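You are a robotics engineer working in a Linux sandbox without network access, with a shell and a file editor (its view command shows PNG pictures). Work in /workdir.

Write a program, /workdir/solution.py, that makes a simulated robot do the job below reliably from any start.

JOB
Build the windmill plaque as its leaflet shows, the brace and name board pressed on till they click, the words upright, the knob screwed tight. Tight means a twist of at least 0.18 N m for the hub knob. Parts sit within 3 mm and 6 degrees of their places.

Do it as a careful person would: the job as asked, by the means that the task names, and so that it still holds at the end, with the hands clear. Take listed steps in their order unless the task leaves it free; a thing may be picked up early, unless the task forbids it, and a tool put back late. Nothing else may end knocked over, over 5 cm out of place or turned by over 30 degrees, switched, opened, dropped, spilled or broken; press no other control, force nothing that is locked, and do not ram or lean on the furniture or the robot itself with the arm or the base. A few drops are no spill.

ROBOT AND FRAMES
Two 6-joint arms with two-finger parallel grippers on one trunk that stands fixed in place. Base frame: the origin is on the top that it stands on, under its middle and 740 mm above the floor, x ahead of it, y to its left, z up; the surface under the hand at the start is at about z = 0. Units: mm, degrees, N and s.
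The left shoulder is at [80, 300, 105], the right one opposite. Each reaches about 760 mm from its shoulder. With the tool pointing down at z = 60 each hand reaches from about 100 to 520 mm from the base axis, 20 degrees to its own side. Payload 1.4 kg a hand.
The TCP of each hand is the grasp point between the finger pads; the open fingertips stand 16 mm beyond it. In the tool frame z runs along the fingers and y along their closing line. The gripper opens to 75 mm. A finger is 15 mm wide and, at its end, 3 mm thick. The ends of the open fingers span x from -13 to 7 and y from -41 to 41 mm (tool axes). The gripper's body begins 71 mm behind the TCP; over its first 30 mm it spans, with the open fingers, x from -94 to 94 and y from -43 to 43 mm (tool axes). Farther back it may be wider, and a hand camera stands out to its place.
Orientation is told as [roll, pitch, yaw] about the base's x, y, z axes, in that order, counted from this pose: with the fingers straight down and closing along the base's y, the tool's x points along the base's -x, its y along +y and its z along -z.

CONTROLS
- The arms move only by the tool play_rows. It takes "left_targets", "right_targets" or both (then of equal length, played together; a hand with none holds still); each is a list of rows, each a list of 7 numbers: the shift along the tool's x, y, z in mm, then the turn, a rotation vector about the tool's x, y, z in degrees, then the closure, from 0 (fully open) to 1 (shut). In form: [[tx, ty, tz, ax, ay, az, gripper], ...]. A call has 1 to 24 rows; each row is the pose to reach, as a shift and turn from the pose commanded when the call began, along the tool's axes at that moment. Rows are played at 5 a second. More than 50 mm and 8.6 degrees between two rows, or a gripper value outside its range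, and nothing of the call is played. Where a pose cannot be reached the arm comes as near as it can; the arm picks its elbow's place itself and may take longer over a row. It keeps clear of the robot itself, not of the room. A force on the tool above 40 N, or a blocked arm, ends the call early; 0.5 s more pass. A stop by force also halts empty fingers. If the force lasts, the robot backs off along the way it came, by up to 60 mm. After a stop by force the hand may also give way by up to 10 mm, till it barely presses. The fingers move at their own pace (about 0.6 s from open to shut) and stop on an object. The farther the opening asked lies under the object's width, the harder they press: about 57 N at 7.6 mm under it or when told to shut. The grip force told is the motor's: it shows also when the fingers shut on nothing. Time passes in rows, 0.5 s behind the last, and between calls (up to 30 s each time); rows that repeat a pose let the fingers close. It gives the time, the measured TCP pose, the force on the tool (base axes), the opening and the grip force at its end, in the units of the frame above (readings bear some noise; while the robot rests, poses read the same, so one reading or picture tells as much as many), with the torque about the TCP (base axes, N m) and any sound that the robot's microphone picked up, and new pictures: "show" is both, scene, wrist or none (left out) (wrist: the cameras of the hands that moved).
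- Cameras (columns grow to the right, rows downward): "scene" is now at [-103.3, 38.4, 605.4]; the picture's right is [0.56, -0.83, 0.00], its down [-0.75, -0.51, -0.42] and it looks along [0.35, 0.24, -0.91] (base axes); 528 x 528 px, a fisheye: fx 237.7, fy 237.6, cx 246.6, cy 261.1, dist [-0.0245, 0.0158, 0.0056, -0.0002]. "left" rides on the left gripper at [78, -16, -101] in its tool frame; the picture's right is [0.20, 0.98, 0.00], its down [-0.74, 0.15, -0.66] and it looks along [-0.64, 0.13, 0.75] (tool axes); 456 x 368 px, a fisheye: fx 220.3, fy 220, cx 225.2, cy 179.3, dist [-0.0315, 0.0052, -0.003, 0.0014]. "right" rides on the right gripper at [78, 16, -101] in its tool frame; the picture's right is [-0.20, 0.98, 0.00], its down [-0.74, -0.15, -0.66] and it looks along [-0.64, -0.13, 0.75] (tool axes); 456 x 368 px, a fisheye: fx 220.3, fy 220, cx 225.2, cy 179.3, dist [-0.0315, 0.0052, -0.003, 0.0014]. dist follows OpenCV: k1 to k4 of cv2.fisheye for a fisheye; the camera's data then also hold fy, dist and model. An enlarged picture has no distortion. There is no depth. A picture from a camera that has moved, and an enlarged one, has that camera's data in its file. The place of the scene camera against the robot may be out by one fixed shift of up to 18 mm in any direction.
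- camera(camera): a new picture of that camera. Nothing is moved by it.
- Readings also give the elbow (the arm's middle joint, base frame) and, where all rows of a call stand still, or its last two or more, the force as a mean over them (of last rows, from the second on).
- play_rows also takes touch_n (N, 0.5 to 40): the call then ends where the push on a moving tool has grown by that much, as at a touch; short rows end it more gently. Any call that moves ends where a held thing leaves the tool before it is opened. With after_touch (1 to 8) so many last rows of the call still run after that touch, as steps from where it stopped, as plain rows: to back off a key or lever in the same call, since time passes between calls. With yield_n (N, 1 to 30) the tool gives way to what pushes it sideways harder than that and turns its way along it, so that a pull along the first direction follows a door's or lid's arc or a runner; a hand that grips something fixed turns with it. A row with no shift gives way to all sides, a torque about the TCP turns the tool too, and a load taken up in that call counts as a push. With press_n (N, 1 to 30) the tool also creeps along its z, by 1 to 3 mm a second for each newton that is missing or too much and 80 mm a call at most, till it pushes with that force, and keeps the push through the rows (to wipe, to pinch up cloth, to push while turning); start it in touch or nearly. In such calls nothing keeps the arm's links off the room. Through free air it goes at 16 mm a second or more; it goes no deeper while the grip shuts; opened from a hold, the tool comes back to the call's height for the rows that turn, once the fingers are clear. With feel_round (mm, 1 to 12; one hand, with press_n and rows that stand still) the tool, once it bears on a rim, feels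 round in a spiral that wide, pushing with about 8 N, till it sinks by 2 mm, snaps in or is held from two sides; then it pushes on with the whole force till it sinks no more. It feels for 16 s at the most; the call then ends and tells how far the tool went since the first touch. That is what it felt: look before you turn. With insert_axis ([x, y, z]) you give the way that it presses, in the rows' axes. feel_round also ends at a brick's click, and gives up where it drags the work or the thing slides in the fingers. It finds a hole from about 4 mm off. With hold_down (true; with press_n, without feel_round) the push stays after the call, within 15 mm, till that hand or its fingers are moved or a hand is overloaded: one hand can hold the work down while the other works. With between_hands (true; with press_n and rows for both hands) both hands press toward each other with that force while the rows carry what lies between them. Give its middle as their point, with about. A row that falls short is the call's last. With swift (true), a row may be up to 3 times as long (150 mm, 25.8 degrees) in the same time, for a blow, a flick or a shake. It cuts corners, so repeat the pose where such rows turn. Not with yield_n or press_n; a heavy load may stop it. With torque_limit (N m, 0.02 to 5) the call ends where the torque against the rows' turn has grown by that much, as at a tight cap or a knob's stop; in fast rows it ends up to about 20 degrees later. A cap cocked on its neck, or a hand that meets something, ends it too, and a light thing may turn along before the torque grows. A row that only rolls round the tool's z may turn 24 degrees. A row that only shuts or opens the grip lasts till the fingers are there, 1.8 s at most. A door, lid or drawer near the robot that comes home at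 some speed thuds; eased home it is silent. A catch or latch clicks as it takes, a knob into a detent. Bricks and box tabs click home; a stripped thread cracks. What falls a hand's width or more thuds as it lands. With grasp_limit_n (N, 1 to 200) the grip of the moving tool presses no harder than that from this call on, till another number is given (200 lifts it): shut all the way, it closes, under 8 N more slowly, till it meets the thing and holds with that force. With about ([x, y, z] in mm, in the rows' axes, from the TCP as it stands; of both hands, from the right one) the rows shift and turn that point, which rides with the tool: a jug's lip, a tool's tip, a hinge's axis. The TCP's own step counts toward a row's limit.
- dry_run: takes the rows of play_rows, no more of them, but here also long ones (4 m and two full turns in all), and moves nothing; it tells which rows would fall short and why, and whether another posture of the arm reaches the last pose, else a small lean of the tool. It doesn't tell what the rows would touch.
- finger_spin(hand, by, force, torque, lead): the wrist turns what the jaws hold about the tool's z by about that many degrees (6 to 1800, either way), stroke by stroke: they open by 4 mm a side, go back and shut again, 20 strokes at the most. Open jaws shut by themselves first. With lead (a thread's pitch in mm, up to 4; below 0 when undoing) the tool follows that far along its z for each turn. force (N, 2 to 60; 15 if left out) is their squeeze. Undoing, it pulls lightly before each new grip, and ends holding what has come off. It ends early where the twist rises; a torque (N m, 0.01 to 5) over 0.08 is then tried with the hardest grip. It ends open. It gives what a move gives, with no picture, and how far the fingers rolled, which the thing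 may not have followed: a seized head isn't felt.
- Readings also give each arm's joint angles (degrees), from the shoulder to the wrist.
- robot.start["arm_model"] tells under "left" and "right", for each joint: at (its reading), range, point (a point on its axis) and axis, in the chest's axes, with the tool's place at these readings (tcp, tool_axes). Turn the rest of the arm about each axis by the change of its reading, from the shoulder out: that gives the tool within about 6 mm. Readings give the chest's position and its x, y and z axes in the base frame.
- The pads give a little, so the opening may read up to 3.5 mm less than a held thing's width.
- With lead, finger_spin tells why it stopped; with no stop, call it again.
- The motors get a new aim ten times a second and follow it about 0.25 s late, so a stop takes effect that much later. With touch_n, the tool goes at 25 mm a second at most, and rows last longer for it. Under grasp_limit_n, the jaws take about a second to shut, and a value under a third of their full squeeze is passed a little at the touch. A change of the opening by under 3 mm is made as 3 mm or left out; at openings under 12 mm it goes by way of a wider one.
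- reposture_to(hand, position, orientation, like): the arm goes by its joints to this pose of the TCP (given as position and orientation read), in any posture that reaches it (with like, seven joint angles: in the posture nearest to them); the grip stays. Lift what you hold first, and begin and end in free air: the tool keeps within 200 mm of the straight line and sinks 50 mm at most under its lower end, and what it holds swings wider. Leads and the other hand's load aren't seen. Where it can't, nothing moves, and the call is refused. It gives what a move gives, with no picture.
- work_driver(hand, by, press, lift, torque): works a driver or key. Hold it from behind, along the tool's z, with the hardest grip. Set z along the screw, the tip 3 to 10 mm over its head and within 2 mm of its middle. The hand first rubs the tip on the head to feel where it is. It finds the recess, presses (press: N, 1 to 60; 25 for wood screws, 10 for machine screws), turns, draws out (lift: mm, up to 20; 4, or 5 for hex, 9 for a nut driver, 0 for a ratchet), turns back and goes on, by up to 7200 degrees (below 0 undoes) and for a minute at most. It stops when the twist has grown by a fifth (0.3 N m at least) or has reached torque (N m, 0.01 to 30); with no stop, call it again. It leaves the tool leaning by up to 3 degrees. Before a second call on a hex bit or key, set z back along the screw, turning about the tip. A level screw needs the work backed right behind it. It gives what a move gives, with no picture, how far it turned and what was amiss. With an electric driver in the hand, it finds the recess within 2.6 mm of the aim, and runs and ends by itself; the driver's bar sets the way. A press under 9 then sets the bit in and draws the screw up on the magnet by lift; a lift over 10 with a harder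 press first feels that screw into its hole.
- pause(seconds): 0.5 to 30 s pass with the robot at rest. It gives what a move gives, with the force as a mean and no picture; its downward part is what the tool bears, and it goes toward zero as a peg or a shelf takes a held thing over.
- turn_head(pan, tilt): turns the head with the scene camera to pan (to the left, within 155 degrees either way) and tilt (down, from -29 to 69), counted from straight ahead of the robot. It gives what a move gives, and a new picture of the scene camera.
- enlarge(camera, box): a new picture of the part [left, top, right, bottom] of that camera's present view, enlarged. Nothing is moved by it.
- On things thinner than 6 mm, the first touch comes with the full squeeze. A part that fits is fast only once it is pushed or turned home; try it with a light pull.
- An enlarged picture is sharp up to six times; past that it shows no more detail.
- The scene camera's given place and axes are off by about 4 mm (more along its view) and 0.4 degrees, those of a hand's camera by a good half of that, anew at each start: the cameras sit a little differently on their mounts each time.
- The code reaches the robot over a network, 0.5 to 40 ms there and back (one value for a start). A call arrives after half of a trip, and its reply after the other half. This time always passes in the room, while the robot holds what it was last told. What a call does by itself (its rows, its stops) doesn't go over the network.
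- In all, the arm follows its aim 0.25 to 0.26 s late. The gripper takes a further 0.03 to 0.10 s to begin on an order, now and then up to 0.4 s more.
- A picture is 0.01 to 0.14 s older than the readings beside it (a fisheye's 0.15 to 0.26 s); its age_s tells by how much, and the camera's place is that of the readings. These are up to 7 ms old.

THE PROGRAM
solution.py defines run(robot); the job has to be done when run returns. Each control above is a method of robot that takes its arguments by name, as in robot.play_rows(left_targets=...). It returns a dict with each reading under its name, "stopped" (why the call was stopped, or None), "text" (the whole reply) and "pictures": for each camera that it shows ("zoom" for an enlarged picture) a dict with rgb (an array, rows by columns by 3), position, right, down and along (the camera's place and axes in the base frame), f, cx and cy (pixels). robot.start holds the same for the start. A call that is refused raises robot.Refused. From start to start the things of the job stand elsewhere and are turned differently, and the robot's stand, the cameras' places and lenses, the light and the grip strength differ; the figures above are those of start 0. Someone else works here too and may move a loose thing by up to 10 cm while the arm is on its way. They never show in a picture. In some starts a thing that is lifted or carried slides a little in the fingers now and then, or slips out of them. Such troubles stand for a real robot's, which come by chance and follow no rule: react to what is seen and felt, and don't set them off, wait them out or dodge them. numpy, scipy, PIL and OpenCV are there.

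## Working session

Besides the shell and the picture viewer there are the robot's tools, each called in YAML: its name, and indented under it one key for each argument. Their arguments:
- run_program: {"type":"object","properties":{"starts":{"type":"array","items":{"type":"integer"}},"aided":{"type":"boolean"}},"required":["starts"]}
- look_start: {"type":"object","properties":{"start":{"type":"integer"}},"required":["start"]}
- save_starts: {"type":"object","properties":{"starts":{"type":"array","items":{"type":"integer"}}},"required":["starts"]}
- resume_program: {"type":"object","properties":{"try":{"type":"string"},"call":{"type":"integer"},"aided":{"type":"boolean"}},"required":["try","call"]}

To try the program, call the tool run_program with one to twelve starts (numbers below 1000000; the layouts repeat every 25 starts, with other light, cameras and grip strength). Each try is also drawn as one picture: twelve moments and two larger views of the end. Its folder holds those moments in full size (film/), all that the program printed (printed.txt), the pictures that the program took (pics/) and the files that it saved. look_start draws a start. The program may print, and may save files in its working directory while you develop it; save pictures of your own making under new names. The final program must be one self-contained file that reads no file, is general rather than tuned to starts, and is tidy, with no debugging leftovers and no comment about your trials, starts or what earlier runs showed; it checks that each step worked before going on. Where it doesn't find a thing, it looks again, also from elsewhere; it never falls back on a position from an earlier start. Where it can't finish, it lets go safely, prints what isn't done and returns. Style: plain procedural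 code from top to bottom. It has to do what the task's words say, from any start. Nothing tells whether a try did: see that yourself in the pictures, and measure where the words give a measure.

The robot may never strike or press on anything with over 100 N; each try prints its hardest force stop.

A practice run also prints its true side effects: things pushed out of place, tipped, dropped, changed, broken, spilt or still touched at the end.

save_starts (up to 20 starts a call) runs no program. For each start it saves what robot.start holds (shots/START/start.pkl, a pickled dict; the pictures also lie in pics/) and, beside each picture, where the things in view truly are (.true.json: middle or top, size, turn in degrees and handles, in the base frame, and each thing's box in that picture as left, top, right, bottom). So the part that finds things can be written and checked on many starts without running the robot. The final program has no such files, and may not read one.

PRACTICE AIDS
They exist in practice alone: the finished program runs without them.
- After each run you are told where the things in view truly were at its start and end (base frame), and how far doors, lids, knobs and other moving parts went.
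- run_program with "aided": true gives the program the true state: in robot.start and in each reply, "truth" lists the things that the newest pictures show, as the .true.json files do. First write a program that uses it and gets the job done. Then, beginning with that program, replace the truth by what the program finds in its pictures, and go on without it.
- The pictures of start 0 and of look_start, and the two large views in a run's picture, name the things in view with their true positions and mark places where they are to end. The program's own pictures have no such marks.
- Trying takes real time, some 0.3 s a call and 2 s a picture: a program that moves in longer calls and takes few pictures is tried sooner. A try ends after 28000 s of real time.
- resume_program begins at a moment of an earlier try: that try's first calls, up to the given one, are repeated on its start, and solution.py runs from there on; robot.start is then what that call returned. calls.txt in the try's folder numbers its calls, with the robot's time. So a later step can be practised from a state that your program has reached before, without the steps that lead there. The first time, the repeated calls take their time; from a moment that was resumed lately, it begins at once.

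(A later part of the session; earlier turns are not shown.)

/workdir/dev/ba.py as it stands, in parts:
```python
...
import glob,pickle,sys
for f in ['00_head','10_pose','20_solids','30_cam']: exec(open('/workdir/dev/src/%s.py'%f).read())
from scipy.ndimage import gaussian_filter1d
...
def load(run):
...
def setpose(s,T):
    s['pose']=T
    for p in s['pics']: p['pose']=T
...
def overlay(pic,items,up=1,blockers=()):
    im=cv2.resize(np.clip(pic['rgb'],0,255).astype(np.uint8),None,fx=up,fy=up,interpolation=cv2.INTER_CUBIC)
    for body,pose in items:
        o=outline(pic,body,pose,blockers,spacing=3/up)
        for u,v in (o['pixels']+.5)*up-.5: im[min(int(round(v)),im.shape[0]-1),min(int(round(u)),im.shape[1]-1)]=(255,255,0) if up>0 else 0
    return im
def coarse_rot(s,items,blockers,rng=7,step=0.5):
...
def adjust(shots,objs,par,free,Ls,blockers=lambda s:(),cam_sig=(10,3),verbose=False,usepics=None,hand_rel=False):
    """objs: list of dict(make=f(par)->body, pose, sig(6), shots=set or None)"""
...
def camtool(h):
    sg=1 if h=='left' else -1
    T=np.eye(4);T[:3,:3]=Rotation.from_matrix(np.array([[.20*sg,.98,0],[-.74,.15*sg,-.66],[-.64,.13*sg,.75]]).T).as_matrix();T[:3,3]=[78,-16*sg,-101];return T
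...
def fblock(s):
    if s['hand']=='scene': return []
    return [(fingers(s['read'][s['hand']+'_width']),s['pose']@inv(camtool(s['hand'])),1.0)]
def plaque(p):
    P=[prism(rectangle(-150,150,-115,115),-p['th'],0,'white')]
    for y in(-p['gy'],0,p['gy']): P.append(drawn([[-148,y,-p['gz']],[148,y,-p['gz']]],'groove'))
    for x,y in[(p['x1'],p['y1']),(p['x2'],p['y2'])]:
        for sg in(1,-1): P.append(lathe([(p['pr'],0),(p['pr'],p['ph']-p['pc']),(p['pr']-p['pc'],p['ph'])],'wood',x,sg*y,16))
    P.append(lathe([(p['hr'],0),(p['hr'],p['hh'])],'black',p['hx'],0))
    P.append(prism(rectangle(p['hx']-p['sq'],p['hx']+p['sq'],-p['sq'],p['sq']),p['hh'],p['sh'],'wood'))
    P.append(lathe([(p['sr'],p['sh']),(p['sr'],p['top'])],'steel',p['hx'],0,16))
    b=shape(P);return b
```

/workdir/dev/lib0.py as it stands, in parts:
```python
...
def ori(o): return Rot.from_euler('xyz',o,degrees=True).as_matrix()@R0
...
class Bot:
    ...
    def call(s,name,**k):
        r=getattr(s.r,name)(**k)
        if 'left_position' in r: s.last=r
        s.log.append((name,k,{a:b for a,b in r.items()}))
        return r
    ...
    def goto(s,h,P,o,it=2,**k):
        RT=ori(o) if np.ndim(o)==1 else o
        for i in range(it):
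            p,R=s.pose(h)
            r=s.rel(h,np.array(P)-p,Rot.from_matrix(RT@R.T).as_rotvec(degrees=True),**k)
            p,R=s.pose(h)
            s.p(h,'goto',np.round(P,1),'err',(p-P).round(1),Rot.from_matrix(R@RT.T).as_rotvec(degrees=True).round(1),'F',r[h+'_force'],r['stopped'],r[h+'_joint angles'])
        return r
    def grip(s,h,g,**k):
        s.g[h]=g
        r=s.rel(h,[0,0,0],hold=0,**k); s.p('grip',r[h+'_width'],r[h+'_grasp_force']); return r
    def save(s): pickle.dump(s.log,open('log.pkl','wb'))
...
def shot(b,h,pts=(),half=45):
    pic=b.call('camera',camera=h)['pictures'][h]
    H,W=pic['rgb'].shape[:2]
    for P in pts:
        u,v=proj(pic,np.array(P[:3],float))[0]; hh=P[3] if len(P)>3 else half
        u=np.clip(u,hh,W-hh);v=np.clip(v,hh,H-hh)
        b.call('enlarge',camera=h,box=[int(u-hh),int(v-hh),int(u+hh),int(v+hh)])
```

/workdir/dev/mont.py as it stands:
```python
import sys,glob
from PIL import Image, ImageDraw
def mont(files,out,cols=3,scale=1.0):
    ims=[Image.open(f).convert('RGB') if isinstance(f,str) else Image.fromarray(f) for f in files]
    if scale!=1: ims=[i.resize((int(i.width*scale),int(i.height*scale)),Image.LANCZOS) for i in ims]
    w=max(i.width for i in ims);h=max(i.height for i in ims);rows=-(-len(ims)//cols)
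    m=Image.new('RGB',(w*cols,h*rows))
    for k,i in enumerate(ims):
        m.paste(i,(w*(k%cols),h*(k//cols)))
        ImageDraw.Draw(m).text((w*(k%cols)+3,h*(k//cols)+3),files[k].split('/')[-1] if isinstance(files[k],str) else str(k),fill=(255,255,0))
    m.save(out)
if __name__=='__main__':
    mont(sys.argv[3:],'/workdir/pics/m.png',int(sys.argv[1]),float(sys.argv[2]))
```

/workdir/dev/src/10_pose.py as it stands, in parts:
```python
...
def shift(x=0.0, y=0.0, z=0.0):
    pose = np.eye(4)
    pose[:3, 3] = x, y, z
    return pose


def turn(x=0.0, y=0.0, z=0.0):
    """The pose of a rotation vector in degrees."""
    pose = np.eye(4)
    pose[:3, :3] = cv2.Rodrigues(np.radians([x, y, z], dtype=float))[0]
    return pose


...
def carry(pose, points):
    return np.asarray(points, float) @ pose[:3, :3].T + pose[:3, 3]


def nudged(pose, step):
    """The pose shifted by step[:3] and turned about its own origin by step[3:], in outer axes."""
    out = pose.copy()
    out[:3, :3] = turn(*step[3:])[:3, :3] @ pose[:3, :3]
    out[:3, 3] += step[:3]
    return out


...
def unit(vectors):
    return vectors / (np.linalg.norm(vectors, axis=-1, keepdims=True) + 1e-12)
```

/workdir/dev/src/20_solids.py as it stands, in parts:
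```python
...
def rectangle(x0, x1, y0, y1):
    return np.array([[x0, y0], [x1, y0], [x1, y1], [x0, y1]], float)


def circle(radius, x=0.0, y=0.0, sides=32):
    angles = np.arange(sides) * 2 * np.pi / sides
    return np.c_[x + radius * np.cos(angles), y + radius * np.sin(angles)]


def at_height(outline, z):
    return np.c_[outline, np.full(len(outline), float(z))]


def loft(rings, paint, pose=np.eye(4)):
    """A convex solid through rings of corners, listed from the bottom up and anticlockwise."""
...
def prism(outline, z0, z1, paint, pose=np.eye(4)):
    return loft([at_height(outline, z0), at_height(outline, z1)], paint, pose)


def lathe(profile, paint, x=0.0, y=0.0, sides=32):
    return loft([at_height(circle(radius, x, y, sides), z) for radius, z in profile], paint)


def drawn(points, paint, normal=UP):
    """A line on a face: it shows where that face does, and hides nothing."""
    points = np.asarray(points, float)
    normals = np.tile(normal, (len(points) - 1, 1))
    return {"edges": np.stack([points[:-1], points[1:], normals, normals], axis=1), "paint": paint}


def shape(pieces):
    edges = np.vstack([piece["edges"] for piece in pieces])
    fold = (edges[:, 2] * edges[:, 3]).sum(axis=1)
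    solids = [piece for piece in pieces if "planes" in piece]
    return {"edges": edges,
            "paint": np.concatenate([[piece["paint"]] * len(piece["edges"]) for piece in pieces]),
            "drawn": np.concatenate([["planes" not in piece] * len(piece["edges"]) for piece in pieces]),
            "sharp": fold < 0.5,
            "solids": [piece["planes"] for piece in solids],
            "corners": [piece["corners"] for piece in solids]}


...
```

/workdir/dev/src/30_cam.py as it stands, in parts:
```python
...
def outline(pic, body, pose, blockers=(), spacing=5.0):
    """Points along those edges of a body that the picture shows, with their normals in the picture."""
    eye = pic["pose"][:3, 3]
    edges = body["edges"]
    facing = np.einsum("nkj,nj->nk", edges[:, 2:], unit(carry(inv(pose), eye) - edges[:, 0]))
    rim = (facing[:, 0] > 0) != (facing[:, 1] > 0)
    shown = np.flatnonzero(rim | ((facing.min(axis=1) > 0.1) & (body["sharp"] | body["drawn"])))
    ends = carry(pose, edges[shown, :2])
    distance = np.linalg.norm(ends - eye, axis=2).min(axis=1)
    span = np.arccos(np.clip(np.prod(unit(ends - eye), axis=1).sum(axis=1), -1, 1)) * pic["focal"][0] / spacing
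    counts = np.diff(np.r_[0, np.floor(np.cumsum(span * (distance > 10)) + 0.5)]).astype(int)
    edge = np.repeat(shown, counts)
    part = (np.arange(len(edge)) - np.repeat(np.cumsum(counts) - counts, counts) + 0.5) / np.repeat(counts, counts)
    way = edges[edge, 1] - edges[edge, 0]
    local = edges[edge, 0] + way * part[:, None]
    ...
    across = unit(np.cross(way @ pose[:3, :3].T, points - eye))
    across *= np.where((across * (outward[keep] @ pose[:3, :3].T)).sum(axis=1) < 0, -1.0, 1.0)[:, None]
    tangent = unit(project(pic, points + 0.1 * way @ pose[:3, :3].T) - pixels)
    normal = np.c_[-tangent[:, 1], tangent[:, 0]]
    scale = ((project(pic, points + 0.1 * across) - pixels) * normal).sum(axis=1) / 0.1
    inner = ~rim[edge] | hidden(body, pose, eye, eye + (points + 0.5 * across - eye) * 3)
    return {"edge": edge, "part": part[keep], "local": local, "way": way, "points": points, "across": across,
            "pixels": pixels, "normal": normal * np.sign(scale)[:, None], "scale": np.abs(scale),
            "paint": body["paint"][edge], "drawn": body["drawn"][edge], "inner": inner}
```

View /workdir/pics/m.png

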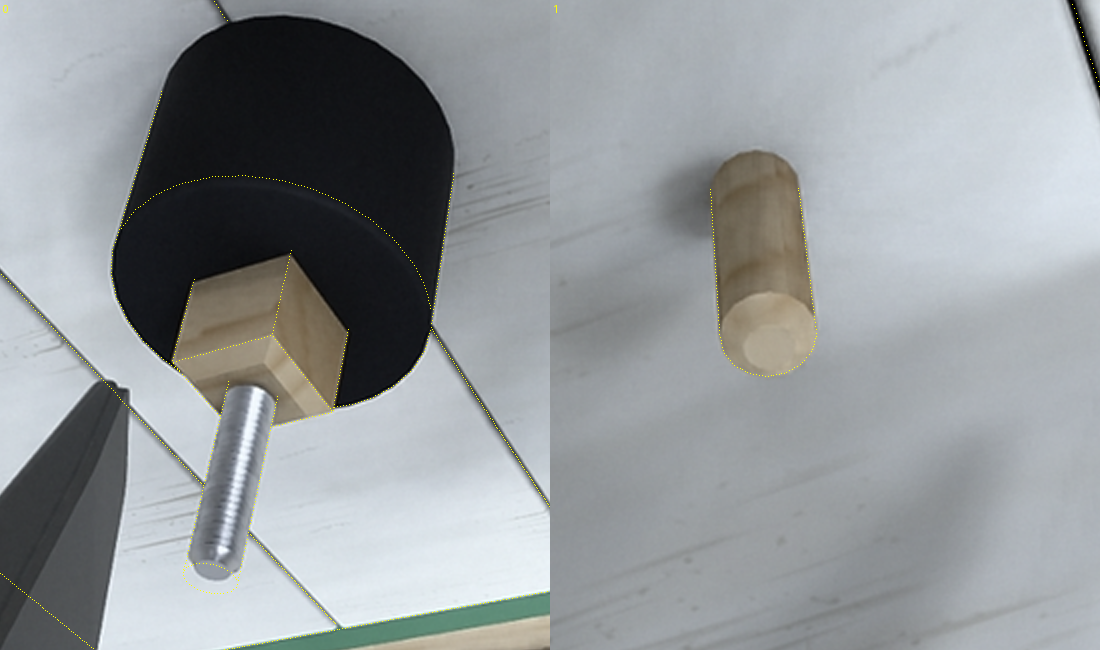

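```bash
cd /workdir/dev/src; cat > 40_arm.py <<'E'
# ---------------------------------------------------------------- the arms' geometry

HANDS = ("left", "right")
SIDE = {"left": 1.0, "right": -1.0}
DOWN = np.diag([-1.0, 1.0, -1.0, 1.0])
# With the upper arm upright and the tool down: a point on each joint's axis, the axis, and the tool.
JOINT_POINTS = np.array([[60, 0, 64], [80, 0, 105], [80, 0, 369], [325, 0, 429], [325, 0, 355], [325, 0, 320]], float)
JOINT_AXES = np.array([[0, 0, -1], [0, 1, 0], [0, 1, 0], [0, 1, 0], [1, 0, 0], [0, 0, 1]], float)
JOINT_ZERO = np.array([0, 0, 90, 90, 90, 0], float)
JOINT_LOW = np.array([-148, -88, 2, -88, 2, -118], float)
JOINT_HIGH = np.array([173, 118, 175, 88, 178, 118], float)
TOOL_ZERO = shift(281.0, 0.0, 188.7) @ DOWN


def chain(hand, joints):
    """The joints' points and axes, and the tool's pose, at these joint angles."""
    mirror = np.array([SIDE[hand], 1.0, SIDE[hand]])
    pose = shift(0.0, 300.0 * SIDE[hand], 0.0)
    points, axes = [], []
    for point, axis, angle in zip(JOINT_POINTS, JOINT_AXES * mirror, joints - JOINT_ZERO):
        points.append(carry(pose, point))
        axes.append(pose[:3, :3] @ axis)
        pose = pose @ shift(*point) @ turn(*(axis * angle)) @ shift(*-point)
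    return np.array(points), np.array(axes), pose @ TOOL_ZERO


def joints_for(hand, tool):
    """The elbow-up joint angles for a tool pose, or None where it is too far away."""
    side = SIDE[hand]
    wrist = carry(tool, [-44.0, 0.0, -166.3]) - [60.0, 300.0 * side, 105.0]
    swing = math.atan2(wrist[1], wrist[0])
    local = turn(z=-math.degrees(swing))[:3, :3] @ tool[:3, :3] @ DOWN[:3, :3]
    pitch = math.atan2(local[0, 2], local[2, 2])
    sway = -math.asin(np.clip(local[1, 2], -1, 1))
    roll = math.atan2(local[1, 0], local[1, 1])
    out = math.hypot(wrist[0], wrist[1]) - 20.0 + 74.0 * math.sin(pitch)
    rise = wrist[2] + 74.0 * math.cos(pitch)
    upper, fore, crook = 264.0, math.hypot(245.0, 60.0), math.atan2(60.0, 245.0)
    span = math.hypot(out, rise)
    if not 40.0 < span < upper + fore:
        return None
    shoulder = math.atan2(out, rise) - math.acos((upper ** 2 + span ** 2 - fore ** 2) / (2 * upper * span))
    elbow = math.acos((span ** 2 - upper ** 2 - fore ** 2) / (2 * upper * fore)) + crook - math.pi / 2
    return JOINT_ZERO + np.degrees([-side * swing, shoulder, elbow, pitch - shoulder - elbow, side * sway, side * roll])


E
cd ..; sed -i "s/'30_cam'\]/'30_cam','40_arm']/" ba.py; python3 - <<'E'
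import re
s=open('/workdir/dev/ba.py').read()
i=s.index('def plaque(p)')
s=s[:i]+'''PP=dict(th=14,gy=57.75,gz=-0.2,x1=-78,y1=34,x2=-126,y2=47,pr=3,ph=20,pc=1.3,hr=20,hh=30,hx=40,sq=7,sh=44,sc=2,sr=3,top=70)
def plaque(p=PP):
    p={**PP,**p}
    P=[prism(rectangle(-150,150,-115,115),-p['th'],0,'white')]
    for y in(-p['gy'],0,p['gy']): P.append(drawn([[-148,y,0],[148,y,0]],'groove'))
    for x,y in[(p['x1'],p['y1']),(p['x2'],p['y2'])]:
        for sg in(1,-1): P.append(lathe([(p['pr'],0.1),(p['pr'],p['ph']-p['pc']),(p['pr']-p['pc'],p['ph'])],'wood',x,sg*y,16))
    P.append(lathe([(p['hr'],0.1),(p['hr'],p['hh']-1),(p['hr']-1,p['hh'])],'black',p['hx'],0))
    sq=lambda a,z:at_height(rectangle(p['hx']-a,p['hx']+a,-a,a),z)
    P.append(loft([sq(p['sq'],p['hh']+.1),sq(p['sq'],p['sh']),sq(p['sq']-p['sc'],p['sh']+p['sc'])],'wood'))
    P.append(lathe([(p['sr'],p['sh']+p['sc']+.1),(p['sr'],p['top']-1.2),(p['sr']-1.2,p['top'])],'steel',p['hx'],0,16))
    b=shape(P);return b
def tooltold(r,h):
    T=np.eye(4);T[:3,:3]=Rotation.from_euler('xyz',r[h+'_orientation'],degrees=True).as_matrix()@DOWN[:3,:3];T[:3,3]=r[h+'_position'];return T
def jread(r,h): return np.delete(np.array(r[h+'_joint angles'],float),2)
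'''
open('/workdir/dev/ba.py','w').write(s)
E
cat > m3.py <<'E'
from ba import *
PL=shift(340,-20,23)
ob=[dict(make=plaque,pose=PL,sig=[1e-3]*6)]
out={}
for run in ['006_start1','006_start7']:
  shots=load(run);par=dict(PP)
  for s in shots:
    coarse_rot(s,[(plaque(par),PL)],fblock(s))
    adjust([s],ob,par,[],[20,16,12,10,6,4,3],fblock,usepics=lambda i:i==0)
    adjust([s],ob,par,[],[6,4,3],fblock)
  adjust([s for s in shots if s['fit'][0]>.85],ob,par,['th','gy','ph','hh','sh','top','x1','x2','y1','y2','hx'],[4,3,3],fblock,usepics=lambda i:i==1)
  for s in shots: adjust([s],ob,par,[],[4,3],fblock)
  out[run]=[{k:s[k] for k in['hand','pose','told','fit']}|dict(q=jread(s['read'],s['hand']),tool=tooltold(s['read'],s['hand']),q0=jread(s['hist'][-2][2],s['hand']) if len(s['hist'])>1 else None,F=s['read'][s['hand']+'_force']) for s in shots]
pickle.dump(out,open('cal.pkl','wb'))
for s in out[run][::8]:
    print(s['q'],joints_for(s['hand'],s['tool']),gap(chain(s['hand'],s['q'])[2],s['tool']));print((inv(s['tool'])@s['told'])[:3].round(4).tolist())
E
python3 m3.py; cat > m4.py <<'E'
from ba import *
out=pickle.load(open('cal.pkl','rb'))
def feats(s,mode):
    h=s['hand'];q=joints_for(h,s['tool']);P,A,T=chain(h,q);C=s['told']
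    J=np.r_[np.cross(A,C[:3,3]-P).T*np.pi/180,A.T]
    R=C[:3,:3];M=np.zeros((6,6));M[:3,:3]=R;M[3:,3:]=R
    cols=[J*2,M*np.repeat([2,.25],3),np.eye(6)[:,[0,1,5]]*[.5,.5,.4]]
    com=[(P[1]+P[2])/2,(P[2]+P[3])/2,P[4],carry(T,[-35,0,-100])];m=[1.3,.9,.8,.8];first=[1,2,3,5]
    tau=np.array([sum(mm*9.81e-3*np.cross(c-P[j],-UP)@A[j] for c,mm,f in zip(com,m,first) if j<=f) for j in range(6)])
    if 'g' in mode: cols.append(J*tau*0.5)
    if 's' in mode: cols.append(J*np.tanh(tau/0.05)*0.3)
    if 'b' in mode: cols.append(J*(np.sign(q-s['q0']) if s['q0'] is not None else 0)*0.3)
    if 'k' in mode: cols.append(J*(q-[45,10,90,65,90,0])*0.01)
    if 'l' in mode:
        L=np.zeros((6,5));L[:3]=unit(np.array([P[2]-P[1],P[3]-P[2],P[4]-P[3],A[1],UP])).T;cols.append(L*2)
    return np.hstack(cols),tau
for run,S in out.items():
  for h in HANDS:
    ss=[s for s in S if s['hand']==h and s['fit'][0]>.85]
    for mode in ['','g','s','b','k','l','gs','gb','gsb','gsbk']:
        X=np.array([feats(s,mode)[0] for s in ss]);y=np.array([gap(s['told'],s['pose']) for s in ss])
        w=1/np.repeat([.5,.12],3)
        def fit(ix):
            A=(X[ix]*w[:,None]).reshape(-1,X.shape[2]);b=(y[ix]*w).ravel()
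            return np.linalg.solve(A.T@A+np.eye(A.shape[1]),A.T@b)
        loo=np.array([y[i]-X[i]@fit(np.arange(len(ss))!=i) for i in range(len(ss))])
        th=fit(np.arange(len(ss))>=0)
        print(run,h,len(ss),mode.ljust(4),np.sqrt((loo**2).mean(0)),(th[:6]*2,th[6:12],th[15:]) if mode in('','gsb') else '')
E
python3 m4.py
```

```text
th=14.41(0.04), gy=57.71(0.01), ph=20.13(0.07), hh=29.99(0.05), sh=43.23(0.08), top=69.60(0.15), x1=-78.00(0.03), x2=-126.05(0.02), y1=34.03(0.03), y2=47.02(0.03), hx=40.28(0.04)
th=14.50(0.04), gy=57.72(0.01), ph=20.11(0.06), hh=30.07(0.05), sh=43.37(0.08), top=69.90(0.12), x1=-77.91(0.03), x2=-125.99(0.02), y1=34.06(0.03), y2=47.04(0.03), hx=40.30(0.03)
[51.  19.6 79.6 75.2 97.9 55.6] [51.   19.65 79.53 75.2  97.92 55.6 ] [ 0.23 -0.23  0.01 -0.01 -0.03 -0.  ]
[[0.2027, -0.7382, -0.6434, 78.5905], [0.9792, 0.1526, 0.1335, -16.2807], [-0.0003, -0.6571, 0.7538, -100.7263]]
[ 43.4 -10.9 112.7  65.6  80.5 -11.6] [ 43.46 -10.89 112.65  65.68  80.55 -11.63] [-0.16  0.05  0.15  0.06 -0.01 -0.08]
[[0.2038, -0.7386, -0.6426, 78.2193], [0.979, 0.1536, 0.134, -16.492], [-0.0002, -0.6565, 0.7544, -100.4569]]
[ 40.7 -11.5  98.4  81.6  88.4   4.9] [ 40.75 -11.57  98.46  81.53  88.41   4.96] [-0.12  0.19 -0.01  0.06 -0.06 -0.  ]
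[[-0.2032, -0.7387, -0.6427, 78.671], [0.9791, -0.1534, -0.1332, 15.9047], [-0.0003, -0.6563, 0.7545, -100.7316]]
[ 62.9   7.5  85.   74.9  86.  -57.4] [ 62.96   7.45  85.08  74.9   86.08 -57.36] [-0.25 -0.24 -0.09 -0.06 -0.04 -0.  ]
[[-0.2024, -0.7376, -0.6442, 78.1283], [0.9793, -0.153, -0.1325, 16.8111], [-0.0008, -0.6576, 0.7533, -100.5844]]
006_start1 left 15      [1.34 0.78 1.53 0.24 0.14 0.18] (array([-0.53,  0.5 ,  0.56,  0.58, -0.49, -0.03]), array([ 0.09, -0.39, -0.71, -0.36, -0.02, -0.02]), array([], dtype=float64))
006_start1 left 15 g    [1.35 0.81 1.33 0.2  0.11 0.18] 
006_start1 left 15 s    [1.25 0.78 1.49 0.23 0.18 0.17] 
006_start1 left 15 b    [1.29 0.7  1.61 0.26 0.15 0.16] 
006_start1 left 15 k    [1.33 0.77 1.55 0.21 0.18 0.17] 
006_start1 left 15 l    [1.08 0.91 1.51 0.24 0.14 0.18] 
006_start1 left 15 gs   [1.31 0.81 1.31 0.21 0.14 0.17] 
006_start1 left 15 gb   [1.28 0.76 1.46 0.24 0.13 0.15] 
006_start1 left 15 gsb  [1.25 0.77 1.44 0.25 0.14 0.16] (array([-0.45,  0.17, -3.02,  0.78, -0.41,  0.08]), array([ 0.29, -0.68, -0.29,  0.05,  0.33,  0.19]), array([ 0.  ,  0.09,  1.29, -0.35,  0.71, -0.04,  0.  ,  0.01, -0.23,  0.13,  0.55, -0.29, -0.31, -0.16, -0.1 , -0.08, -0.05,  0.14]))
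006_start1 left 15 gsbk [1.22 0.78 1.47 0.26 0.17 0.16] 
006_start1 right 11      [0.8  0.96 1.79 0.2  0.15 0.21] (array([ 0.45, -0.93,  1.63, -2.54, -1.03, -1.95]), array([-0.62,  1.19, -2.34,  0.71,  0.2 ,  0.28]), array([], dtype=float64))
006_start1 right 11 g    [0.67 1.12 1.6  0.29 0.2  0.21] 
006_start1 right 11 s    [0.85 0.94 1.83 0.21 0.11 0.19] 
006_start1 right 11 b    [0.95 1.08 1.62 0.17 0.17 0.13] 
006_start1 right 11 k    [1.02 0.97 1.33 0.3  0.22 0.18] 
006_start1 right 11 l    [0.7  1.29 0.73 0.18 0.15 0.19] 
006_start1 right 11 gs   [0.7  1.12 1.61 0.3  0.17 0.2 ] 
006_start1 right 11 gb   [0.91 1.17 1.47 0.24 0.26 0.13] 
006_start1 right 11 gsb  [0.91 1.16 1.51 0.25 0.25 0.13] (array([ 0.43, -1.38,  2.22, -2.46, -0.97, -1.88]), array([-0.59,  1.37, -2.14,  0.73,  0.46,  0.5 ]), array([ 0.  ,  0.11, -0.19, -0.2 , -0.28, -0.  ,  0.  , -0.1 ,  0.17, -0.18,  0.18, -0.06, -0.34, -0.25, -0.46, -0.28, -0.36, -0.25]))
006_start1 right 11 gsbk [1.2  0.98 1.27 0.27 0.31 0.16] 
006_start7 left 15      [1.11 0.71 1.61 0.25 0.15 0.14] (array([-0.33,  0.17,  0.33, -0.81, -1.58, -2.89]), array([-0.43,  0.43,  0.56, -1.04,  0.1 ,  0.43]), array([], dtype=float64))
006_start7 left 15 g    [1.06 0.82 1.5  0.26 0.12 0.13] 
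006_start7 left 15 s    [1.05 0.71 1.57 0.24 0.15 0.13] 
006_start7 left 15 b    [1.12 0.77 1.81 0.23 0.13 0.15] 
006_start7 left 15 k    [1.09 0.81 1.56 0.23 0.13 0.13] 
006_start7 left 15 l    [0.88 0.7  1.6  0.25 0.15 0.14] 
006_start7 left 15 gs   [1.02 0.82 1.48 0.26 0.13 0.13] 
006_start7 left 15 gb   [1.09 0.86 1.72 0.26 0.1  0.13] 
006_start7 left 15 gsb  [1.04 0.87 1.67 0.27 0.12 0.14] (array([-0.27, -0.36, -1.87, -0.46, -1.5 , -2.83]), array([-0.38,  0.06,  1.01, -0.72,  0.28,  0.56]), array([ 0.  ,  0.12,  0.79, -0.63,  0.89, -0.03,  0.  , -0.03, -0.14,  0.  ,  0.58, -0.19, -0.27, -0.05, -0.17, -0.42, -0.  ,  0.16]))
006_start7 left 15 gsbk [1.08 0.85 1.7  0.28 0.13 0.15] 
006_start7 right 15      [1.46 1.62 1.3  0.27 0.21 0.2 ] (array([ 0.36,  1.07, -0.32,  3.14,  3.04, -2.45]), array([ 0.  , -1.43,  0.19,  0.54,  0.92,  0.64]), array([], dtype=float64))
006_start7 right 15 g    [1.31 1.69 1.33 0.27 0.24 0.2 ] 
006_start7 right 15 s    [1.48 1.68 1.27 0.27 0.2  0.21] 
006_start7 right 15 b    [1.53 1.68 1.41 0.29 0.2  0.16] 
006_start7 right 15 k    [1.63 1.6  1.34 0.26 0.23 0.24] 
006_start7 right 15 l    [1.28 2.07 1.09 0.26 0.21 0.2 ] 
006_start7 right 15 gs   [1.32 1.71 1.32 0.29 0.24 0.2 ] 
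006_start7 right 15 gb   [1.39 1.69 1.44 0.32 0.3  0.16] 
006_start7 right 15 gsb  [1.41 1.69 1.44 0.32 0.29 0.15] (array([ 0.26,  1.2 , -2.43,  2.74,  3.16, -2.36]), array([-0.03, -1.31,  0.25,  0.84,  1.26,  0.95]), array([ 0.  , -0.02,  0.75,  1.25,  0.68, -0.14,  0.  ,  0.09, -0.18,  0.21, -0.04, -1.27, -0.66,  0.09,  0.29, -0.03, -0.57, -0.45]))
006_start7 right 15 gsbk [1.51 1.65 1.55 0.34 0.32 0.2 ] 
```

```bash
cd /workdir/dev; python3 - <<'E'
s=open('src/20_solids.py').read()
s=s.replace('''def shape(pieces):
    edges = np.vstack([piece["edges"] for piece in pieces])
    fold = (edges[:, 2] * edges[:, 3]).sum(axis=1)
    solids = [piece for piece in pieces if "planes" in piece]
    return {"edges": edges,
            "paint": np.concatenate([[piece["paint"]] * len(piece["edges"]) for piece in pieces]),
            "drawn": np.concatenate([["planes" not in piece] * len(piece["edges"]) for piece in pieces]),
            "sharp": fold < 0.5,
''','''def hoop(inner, outer, z0, z1, paint):
    """The pieces of a flat ring: its two walls' edges, and plain solids that hide what lies behind it."""
    outside = prism(circle(outer, sides=48), z0, z1, paint)["edges"]
    inside = prism(circle(inner, sides=48), z0, z1, paint)["edges"][:96]
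    inside[:, 2:, :2] *= -1
    pieces = [{"edges": np.vstack([outside, inside]), "paint": paint}]
    near, far = circle(inner + 0.3, sides=24), circle(outer, sides=24)
    for i in range(24):
        piece = prism(np.array([near[i - 1], far[i - 1], far[i], near[i]]), z0, z1, paint)
        pieces.append({**piece, "edges": piece["edges"][:0]})
    return pieces


def shape(pieces):
    edges = np.vstack([piece["edges"] for piece in pieces])
    fold = (edges[:, 2] * edges[:, 3]).sum(axis=1)
    solids = [piece for piece in pieces if "planes" in piece]
    return {"edges": edges,
            "paint": np.repeat([piece["paint"] for piece in pieces], [len(piece["edges"]) for piece in pieces]),
            "sharp": (fold < 0.5) | (fold > 0.99999),
''')
open('src/20_solids.py','w').write(s)
s=open('src/30_cam.py').read()
s=s.replace('(body["sharp"] | body["drawn"])','body["sharp"]').replace(' "drawn": body["drawn"][edge],','')
open('src/30_cam.py','w').write(s)
E
cat > parts.py <<'E'
from ba import *
WP=dict(ro=82,ri=74,rh=6,sw=3,sph=5.8,dr=28,dh=6,br=12.5,bh=16,wo=28,wh=16,slot=5.5,pr=22,prad=2,ph=12,pt=14,sq=7.3)
def wheel(p):
    p={**WP,**p}
    P=hoop(p['ri'],p['ro'],0,p['rh'],'black')
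    P.append(lathe([(p['dr'],0),(p['dr'],p['dh'])],'black'))
    P.append(lathe([(p['br'],p['dh']+.1),(p['br'],p['bh'])],'black'))
    a=p['sq'];P.append(drawn(at_height(rectangle(-a,a,-a,a)[[0,1,2,3,0]],p['bh']),'black'))
    for k in range(8):
        T=turn(z=45*k)
        P.append(prism(rectangle(20,p['ri']+3,-p['sw'],p['sw']),0.15,p['sph'],'black',T))
        x,y=carry(T,[p['pr'],0,0])[:2]
        P.append(lathe([(p['prad'],p['dh']+.1),(p['prad'],p['ph']),(.4,p['pt'])],'wood',x,y,12))
        al=np.arcsin(p['slot']/p['wo']);an=np.linspace(al,np.pi/4-al,4)
        tip=p['slot']/np.sin(np.pi/8)
        poly=np.vstack([[tip*np.cos(np.pi/8),tip*np.sin(np.pi/8)],np.c_[np.cos(an),np.sin(an)]*p['wo']])
        P.append(prism(poly,p['dh']+.1,p['wh'],'black',T))
    return shape(P)
SP=dict(sw=4.5,sh=10,sl=60,b0=45,b1=90,w0=13,w1=28,rr=4,bt=2,bz=11,tw=14)
def sail(p):
    p={**SP,**p}
    P=[prism(rectangle(0,p['sl'],-p['sw'],p['sw']),0,p['sh'],'red')]
    fl=math.atan2(p['w1']-p['w0'],p['b1']-p['b0']);r=p['rr']
    cy=p['w1']-r*math.tan(fl)-r/math.cos(fl);an=np.linspace(0,np.pi/2+fl,5)
    arc=np.c_[p['b1']-r+r*np.cos(an),cy+r*np.sin(an)]
    half=np.vstack([arc,[p['b0'],p['w0']]])
    P.append(prism(np.vstack([half,half[::-1]*[1,-1]]),-p['bt']/2,p['bt']/2,'red',shift(z=p['bz'])@turn(x=p['tw'])))
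    return shape(P)
def armfit(h,run='006_start1'):
    S=[s for s in pickle.load(open('cal.pkl','rb'))[run] if s['hand']==h and s['fit'][0]>.85]
    def X(tool,C):
        q=joints_for(h,tool);P,A,T=chain(h,q)
        J=np.r_[np.cross(A,C[:3,3]-P).T*np.pi/180,A.T];M=np.zeros((6,6));M[:3,:3]=M[3:,3:]=C[:3,:3]
        return np.hstack([J*2,M*np.repeat([2,.25],3)])
    w=1/np.repeat([1,.15],3)
    A=np.vstack([X(s['tool'],s['told'])*w[:,None] for s in S]);b=np.concatenate([gap(s['told'],s['pose'])*w for s in S])
    th=np.linalg.solve(A.T@A+np.eye(12),A.T@b)
    return lambda tool,C: nudged(C,X(tool,C)@th)
def corrected(run):
    shots=load(run);F={h:armfit(h) for h in HANDS}
    for s in shots:
        if s['hand'] in F: s['prior']=F[s['hand']](tooltold(s['read'],s['hand']),s['told']);setpose(s,s['prior'])
    return shots
E
cat > m5.py <<'E'
from parts import *
from mont import mont
shots=corrected('005_start1')
par=dict(WP);ob=[dict(make=wheel,pose=shift(477,385,9)@turn(z=150),sig=[1e-3]*6)]
S=shots[:3]
adjust(S,ob,par,[],[12,8,6,4],fblock,usepics=lambda i:i==0,verbose=True)
adjust(S,ob,par,['ri','rh','sw','sph','dr'],[6,4,4,3],fblock,usepics=lambda i:i!=1,verbose=True)
adjust(S,ob,par,[k for k in par if k not in('ro','bh')],[14,12,10,8,6,4,4,3],fblock)
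ims=[overlay(s['pics'][1],[(wheel(par),ob[0]['pose'])],1.3) for s in S]
print([gap(s['prior'],s['pose']) for s in S])
par=dict(SP);ob=[dict(make=sail,pose=shift(393,-220,9)@turn(z=-95)@shift(-45),sig=[3,3,.1,1,1,2])]
S=shots[3:7]
adjust(S,ob,par,[],[8,6,4],fblock,usepics=lambda i:i==0,verbose=True,cam_sig=(1,.2))
ims+=[overlay(s['pics'][1],[(sail(par),ob[0]['pose'])],1.3) for s in S[:3]]
mont(ims,'/workdir/pics/m.png',3)
E
python3 m5.py
```

```text
L 12 inl 0.133 med 3.213 1898
L 8 inl 0.178 med 2.71 1910
L 6 inl 0.223 med 2.28 1911
L 4 inl 0.259 med 2.078 1912
L 6 inl 0.246 med 2.217 2633
L 4 inl 0.287 med 1.942 2727
L 4 inl 0.293 med 1.932 2627
L 3 inl 0.315 med 1.821 2626
ri=74.63(0.06), rh=5.38(0.09), sw=2.94(0.03), sph=4.99(0.08), dr=27.91(0.07)
ri=76.52(0.04), rh=5.10(0.04), sw=2.91(0.01), sph=5.10(0.02), dr=28.30(0.02), dh=5.87(0.03), br=12.44(0.02), wo=28.22(0.02), wh=15.98(0.02), slot=5.60(0.01), pr=22.13(0.03), prad=1.63(0.02), ph=12.60(0.07), pt=14.28(0.06), sq=6.90(0.01)
[array([-5.84,  7.4 ,  3.85, -2.85, -1.92,  0.  ]), array([-1.53, -2.12, -1.28, -1.1 , -0.66,  1.24]), array([-7.23, 10.95,  2.91, -3.83, -2.28, -0.44])]
L 8 inl 0.258 med 1.978 329
L 6 inl 0.568 med 0.874 331
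L 4 inl 0.766 med 0.654 334
```

View /workdir/pics/m.png

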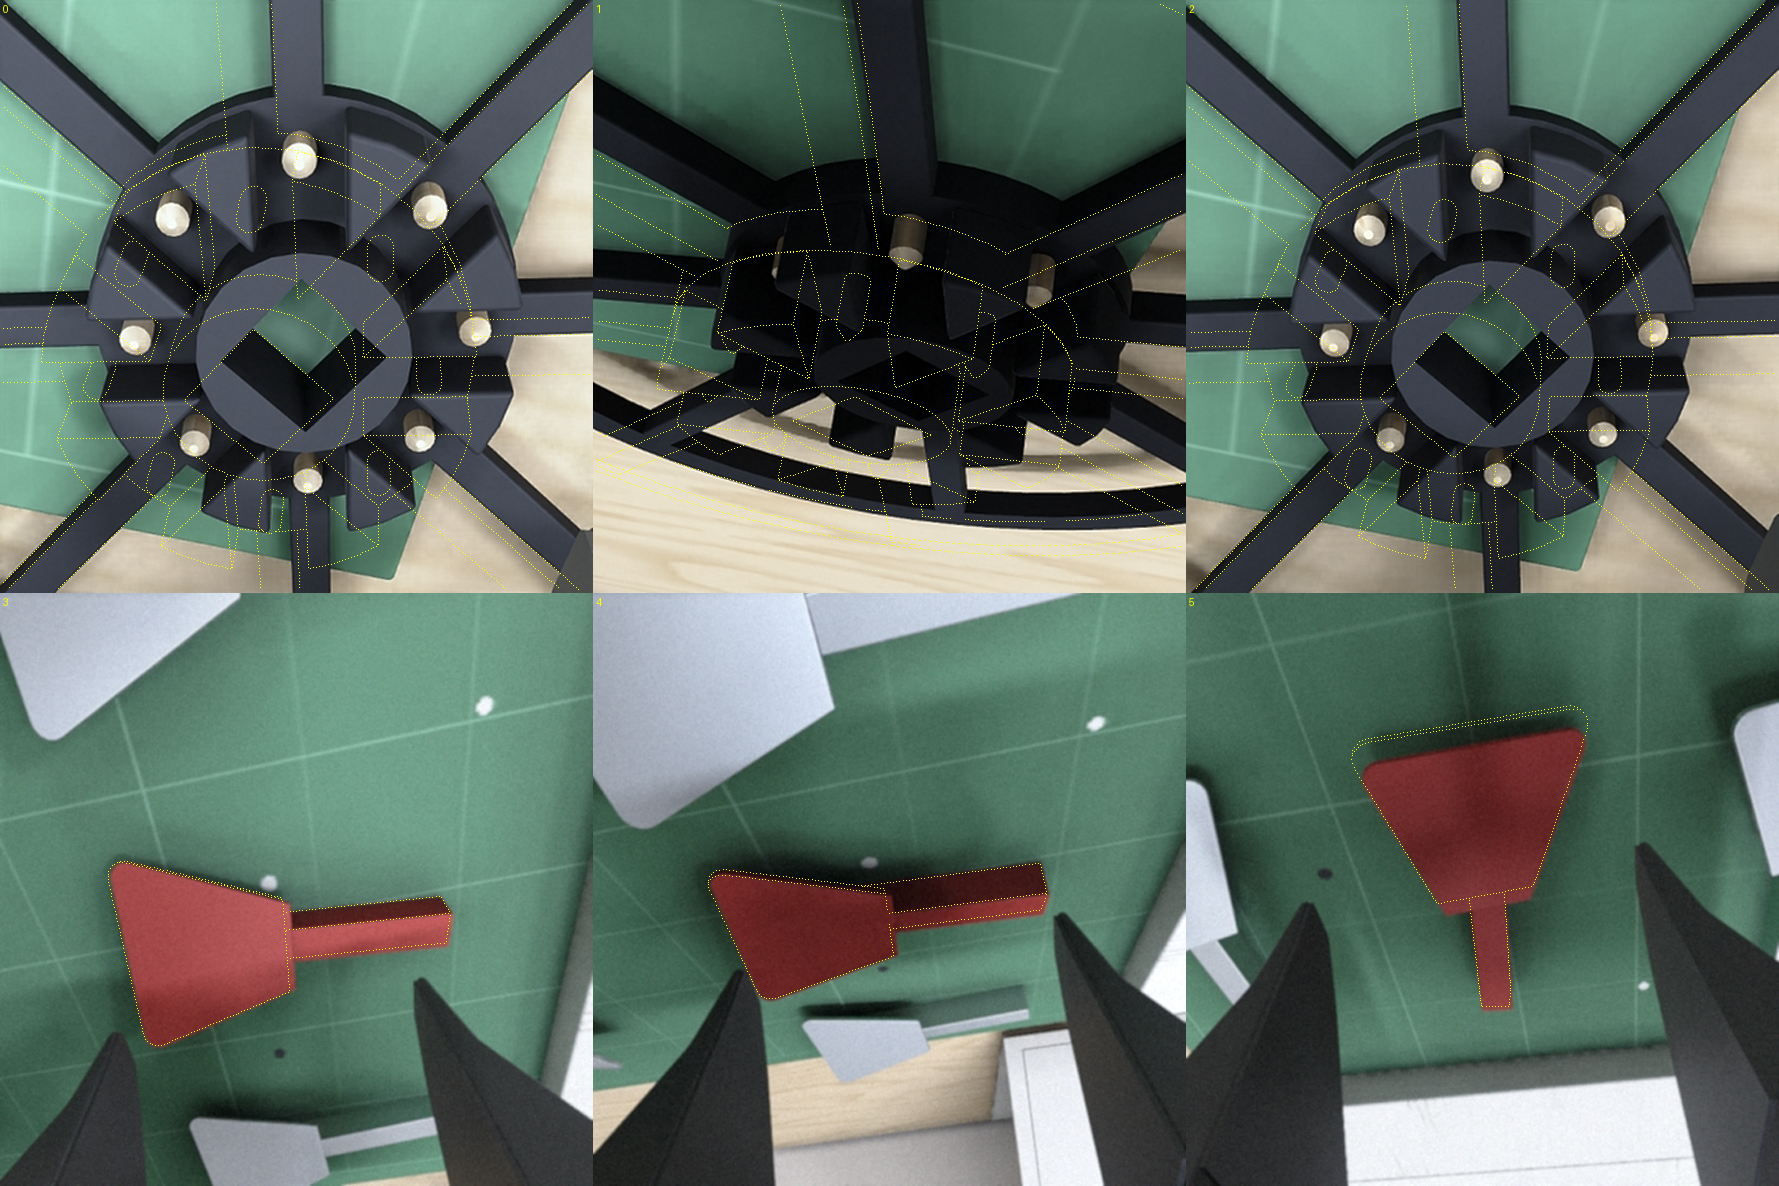

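```bash
cd /workdir/dev; cat > m5.py <<'E'
from parts import *
from mont import mont
shots=corrected('005_start1')
par=dict(WP);ob=[dict(make=wheel,pose=shift(477,385,9)@turn(z=150),sig=[1e-3]*6)]
S=shots[:3]
ims=[overlay(S[0]['pics'][2],[(wheel(par),ob[0]['pose'])],1.3)]
for s in S: print(coarse_rot(s,[(wheel(par),ob[0]['pose'])],fblock(s),4,.25))
adjust(S,ob,par,[],[6,6,4],fblock,usepics=lambda i:i==0,verbose=True,cam_sig=(2,1))
adjust(S,ob,par,['ri','rh','sw','sph','dr'],[6,4,4,3],fblock,usepics=lambda i:i!=1,verbose=True)
adjust(S,ob,par,[k for k in par if k not in('ro','bh')],[14,12,10,8,6,4,4,3],fblock)
ims+=[overlay(s['pics'][1],[(wheel(par),ob[0]['pose'])],1.3) for s in S[:2]]
print([gap(s['prior'],s['pose']) for s in S])
par=dict(SP,bz=12);ob=[dict(make=sail,pose=shift(393,-220,9)@turn(z=-95)@shift(-45),sig=[3,3,.1,1,1,2])]
S=shots[3:7]
adjust(S,ob,par,[],[8,6,4],fblock,usepics=lambda i:i==0,verbose=True,cam_sig=(1,.2))
adjust(S,ob,par,[k for k in par if k not in('b1','sl')],[14,12,10,8,6,4,4,3],fblock,cam_sig=(1,.2),usepics=lambda i:i==1)
print(gap(ob[0]['prior'],ob[0]['pose']),[s['fit'] for s in S])
ims+=[overlay(s['pics'][1],[(sail(par),ob[0]['pose'])],1.3) for s in S[1:]]
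mont(ims,'/workdir/pics/m.png',3)
E
python3 m5.py
```

```text
[-1.25 -3.    0.25]
[ 0.25 -4.   -2.25]
[-1.25 -2.75  0.25]
L 6 inl 0.465 med 1.118 1951
L 6 inl 0.514 med 0.946 1960
L 4 inl 0.564 med 0.744 1957
L 6 inl 0.558 med 0.814 2695
L 4 inl 0.611 med 0.661 2700
L 4 inl 0.633 med 0.573 2705
L 3 inl 0.668 med 0.533 2722
ri=74.46(0.03), rh=5.03(0.07), sw=2.96(0.02), sph=4.97(0.07), dr=28.16(0.05)
ri=74.35(0.03), rh=4.61(0.03), sw=2.93(0.00), sph=4.84(0.02), dr=28.03(0.01), dh=4.94(0.02), br=13.49(0.01), wo=27.35(0.01), wh=15.45(0.02), slot=5.61(0.00), pr=21.96(0.01), prad=2.06(0.01), ph=9.64(0.04), pt=13.38(0.06), sq=7.35(0.01)
[array([ 4.54, -2.56,  3.64, -0.7 , -0.75,  0.6 ]), array([ 1.84, -4.48, -0.5 ,  1.31, -3.38, -1.15]), array([ 3.88, -1.01,  2.83, -1.15, -0.94,  0.24])]
L 8 inl 0.174 med 2.129 334
L 6 inl 0.568 med 0.823 336
L 4 inl 0.712 med 0.616 337
sw=4.95(0.02), sh=11.38(0.06), b0=43.77(0.05), w0=12.12(0.03), w1=28.20(0.05), rr=4.24(0.10), bt=-0.00(0.06), bz=12.82(0.08), tw=10.93(0.25)
[-1.1   2.29  0.02 -0.66 -0.9   0.24] [(np.float64(0.9893048128342246), np.float64(0.07682698965072632), 187), (np.float64(0.9826589595375722), np.float64(0.08529552817344666), 173), (np.float64(0.5909090909090909), np.float64(0.5258902013301849), 176), (np.float64(0.9636363636363636), np.float64(0.15232299268245697), 165)]
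```

View /workdir/pics/m.png

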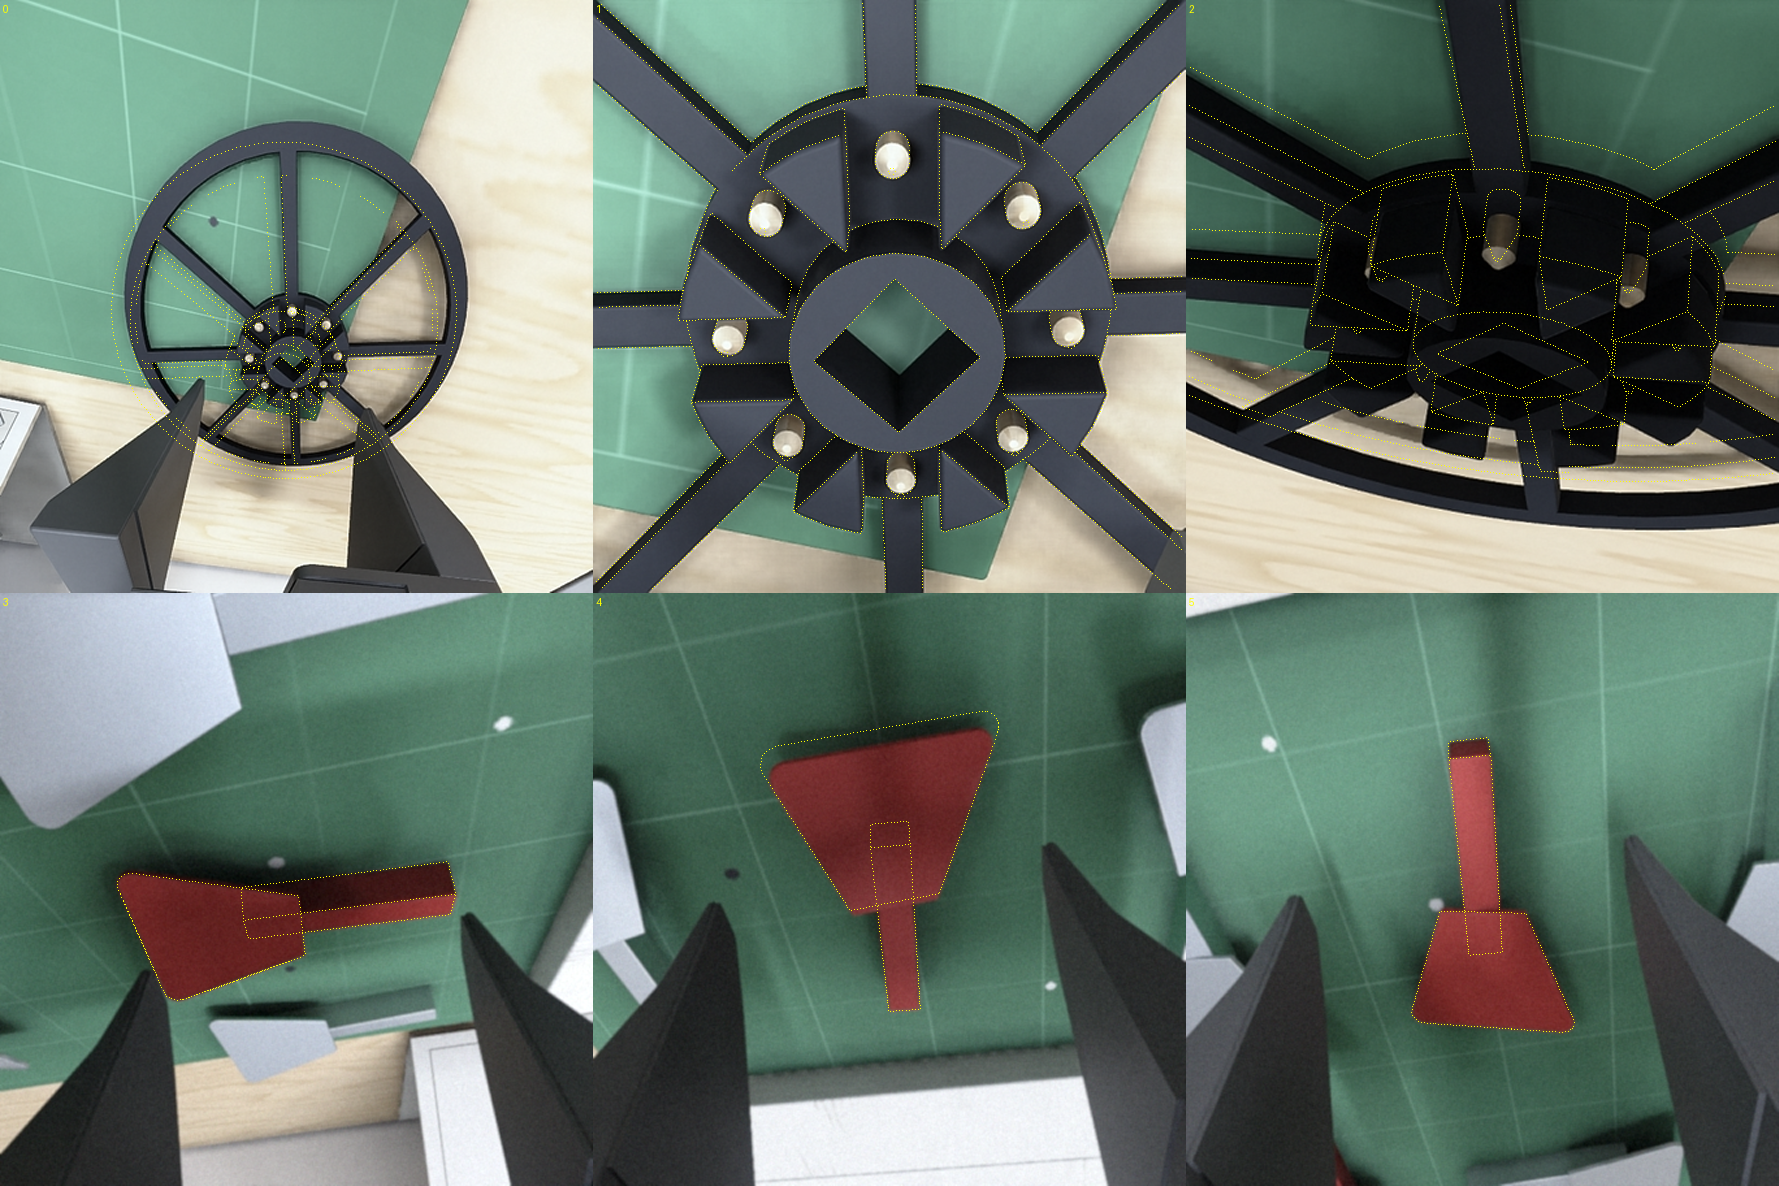

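```bash
cd /workdir; cat > solution.py <<'E'
import sys,os; sys.path.insert(0,'/workdir/dev')
from lib0 import *
cwd=os.getcwd();os.chdir('/workdir/dev')
import parts as G
F={h:G.armfit(h) for h in G.HANDS}
os.chdir(cwd)
def run(robot):
    b=Bot(robot)
    def told_for(h,P,o):
        T=np.eye(4);T[:3,:3]=ori(o);T[:3,3]=P
        X=T.copy()
        for i in range(3):
            true=F[h](X,X@G.camtool(h))@G.inv(G.camtool(h))
            X=G.nudged(X,G.gap(true,T))
        return X[:3,3],X[:3,:3]
    def truth(name,near):
        t=b.call('camera',camera='scene')['truth']
        t=t['things'] if isinstance(t,dict) else t
        c=[x for x in t if x['name']==name]
        return min(c,key=lambda x:np.linalg.norm(np.array(x['centre'][:2])-near)) if c else None
    def job(h,name,near,yaw,off=0,z=26,g0=.45):
        o=('right' if h=='left' else 'left');sg=G.SIDE[h]
        for i in range(2):
            t=truth(name,near)
            if t is None: t=dict(centre=[*near,15],yaw=yaw)
            y=t['yaw']+180*round((yaw-t['yaw'])/180) if yaw is not None else -30
            P=np.array([*t['centre'][:2],z])+off*np.array([math.cos(math.radians(t['yaw'])),math.sin(math.radians(t['yaw'])),0])
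            b.g[h]=g0
            b.goto(h,*told_for(h,P+[0,0,50],[0,0,y]),it=1)
        shot(b,h,[[*P,90]])
        b.goto(h,*told_for(h,P+[0,0,6],[0,0,y]),it=2)
        b.goto(h,*told_for(h,P,[0,0,y]),it=1)
        b.grip(h,1.0)
        b.goto(h,*told_for(h,P+[0,0,60],[0,0,y]),it=1)
        shot(b,h,[[*(P+[0,0,50]),110]])
        b.goto(h,[330,150*sg,170],[0,0,0],it=1)
        b.goto(o,[300,-200*sg,170],[0,0,0],it=1)
        b.goto(h,[350,50*sg,170],[-85*sg,0,0],it=1)
        b.goto(o,[370,-30*sg,165],[75*sg,0,0],it=1)
        shot(b,o,[[350,35*sg,170,70]])
        b.goto(h,[370,90*sg,170],[-20*sg,0,0],it=1)
        shot(b,o,[[370,90*sg,165,70]])
        b.goto(o,[300,-250*sg,170],[0,0,0],it=1)
        b.goto(h,*told_for(h,P+[0,0,60],[0,0,y]),it=1)
        b.goto(h,*told_for(h,P+[0,0,1],[0,0,y]),it=1)
        b.grip(h,g0)
        b.goto(h,*told_for(h,P+[0,0,90],[0,0,y]),it=1)
    try:
        job('right','red windmill sail',[393,-220],-95,-22)
        job('left','tower leg',[430,181],0,-30)
        job('left','tower brace',[305,175],-86)
        job('left','red name board',[290,320],-90,g0=.3)
        job('left','hub knob',[167,156],None,z=24,g0=.3)
        job('left','white hub cover',[216,358],None,g0=0)
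    finally: b.save()
E
```

```text
(no output)
```

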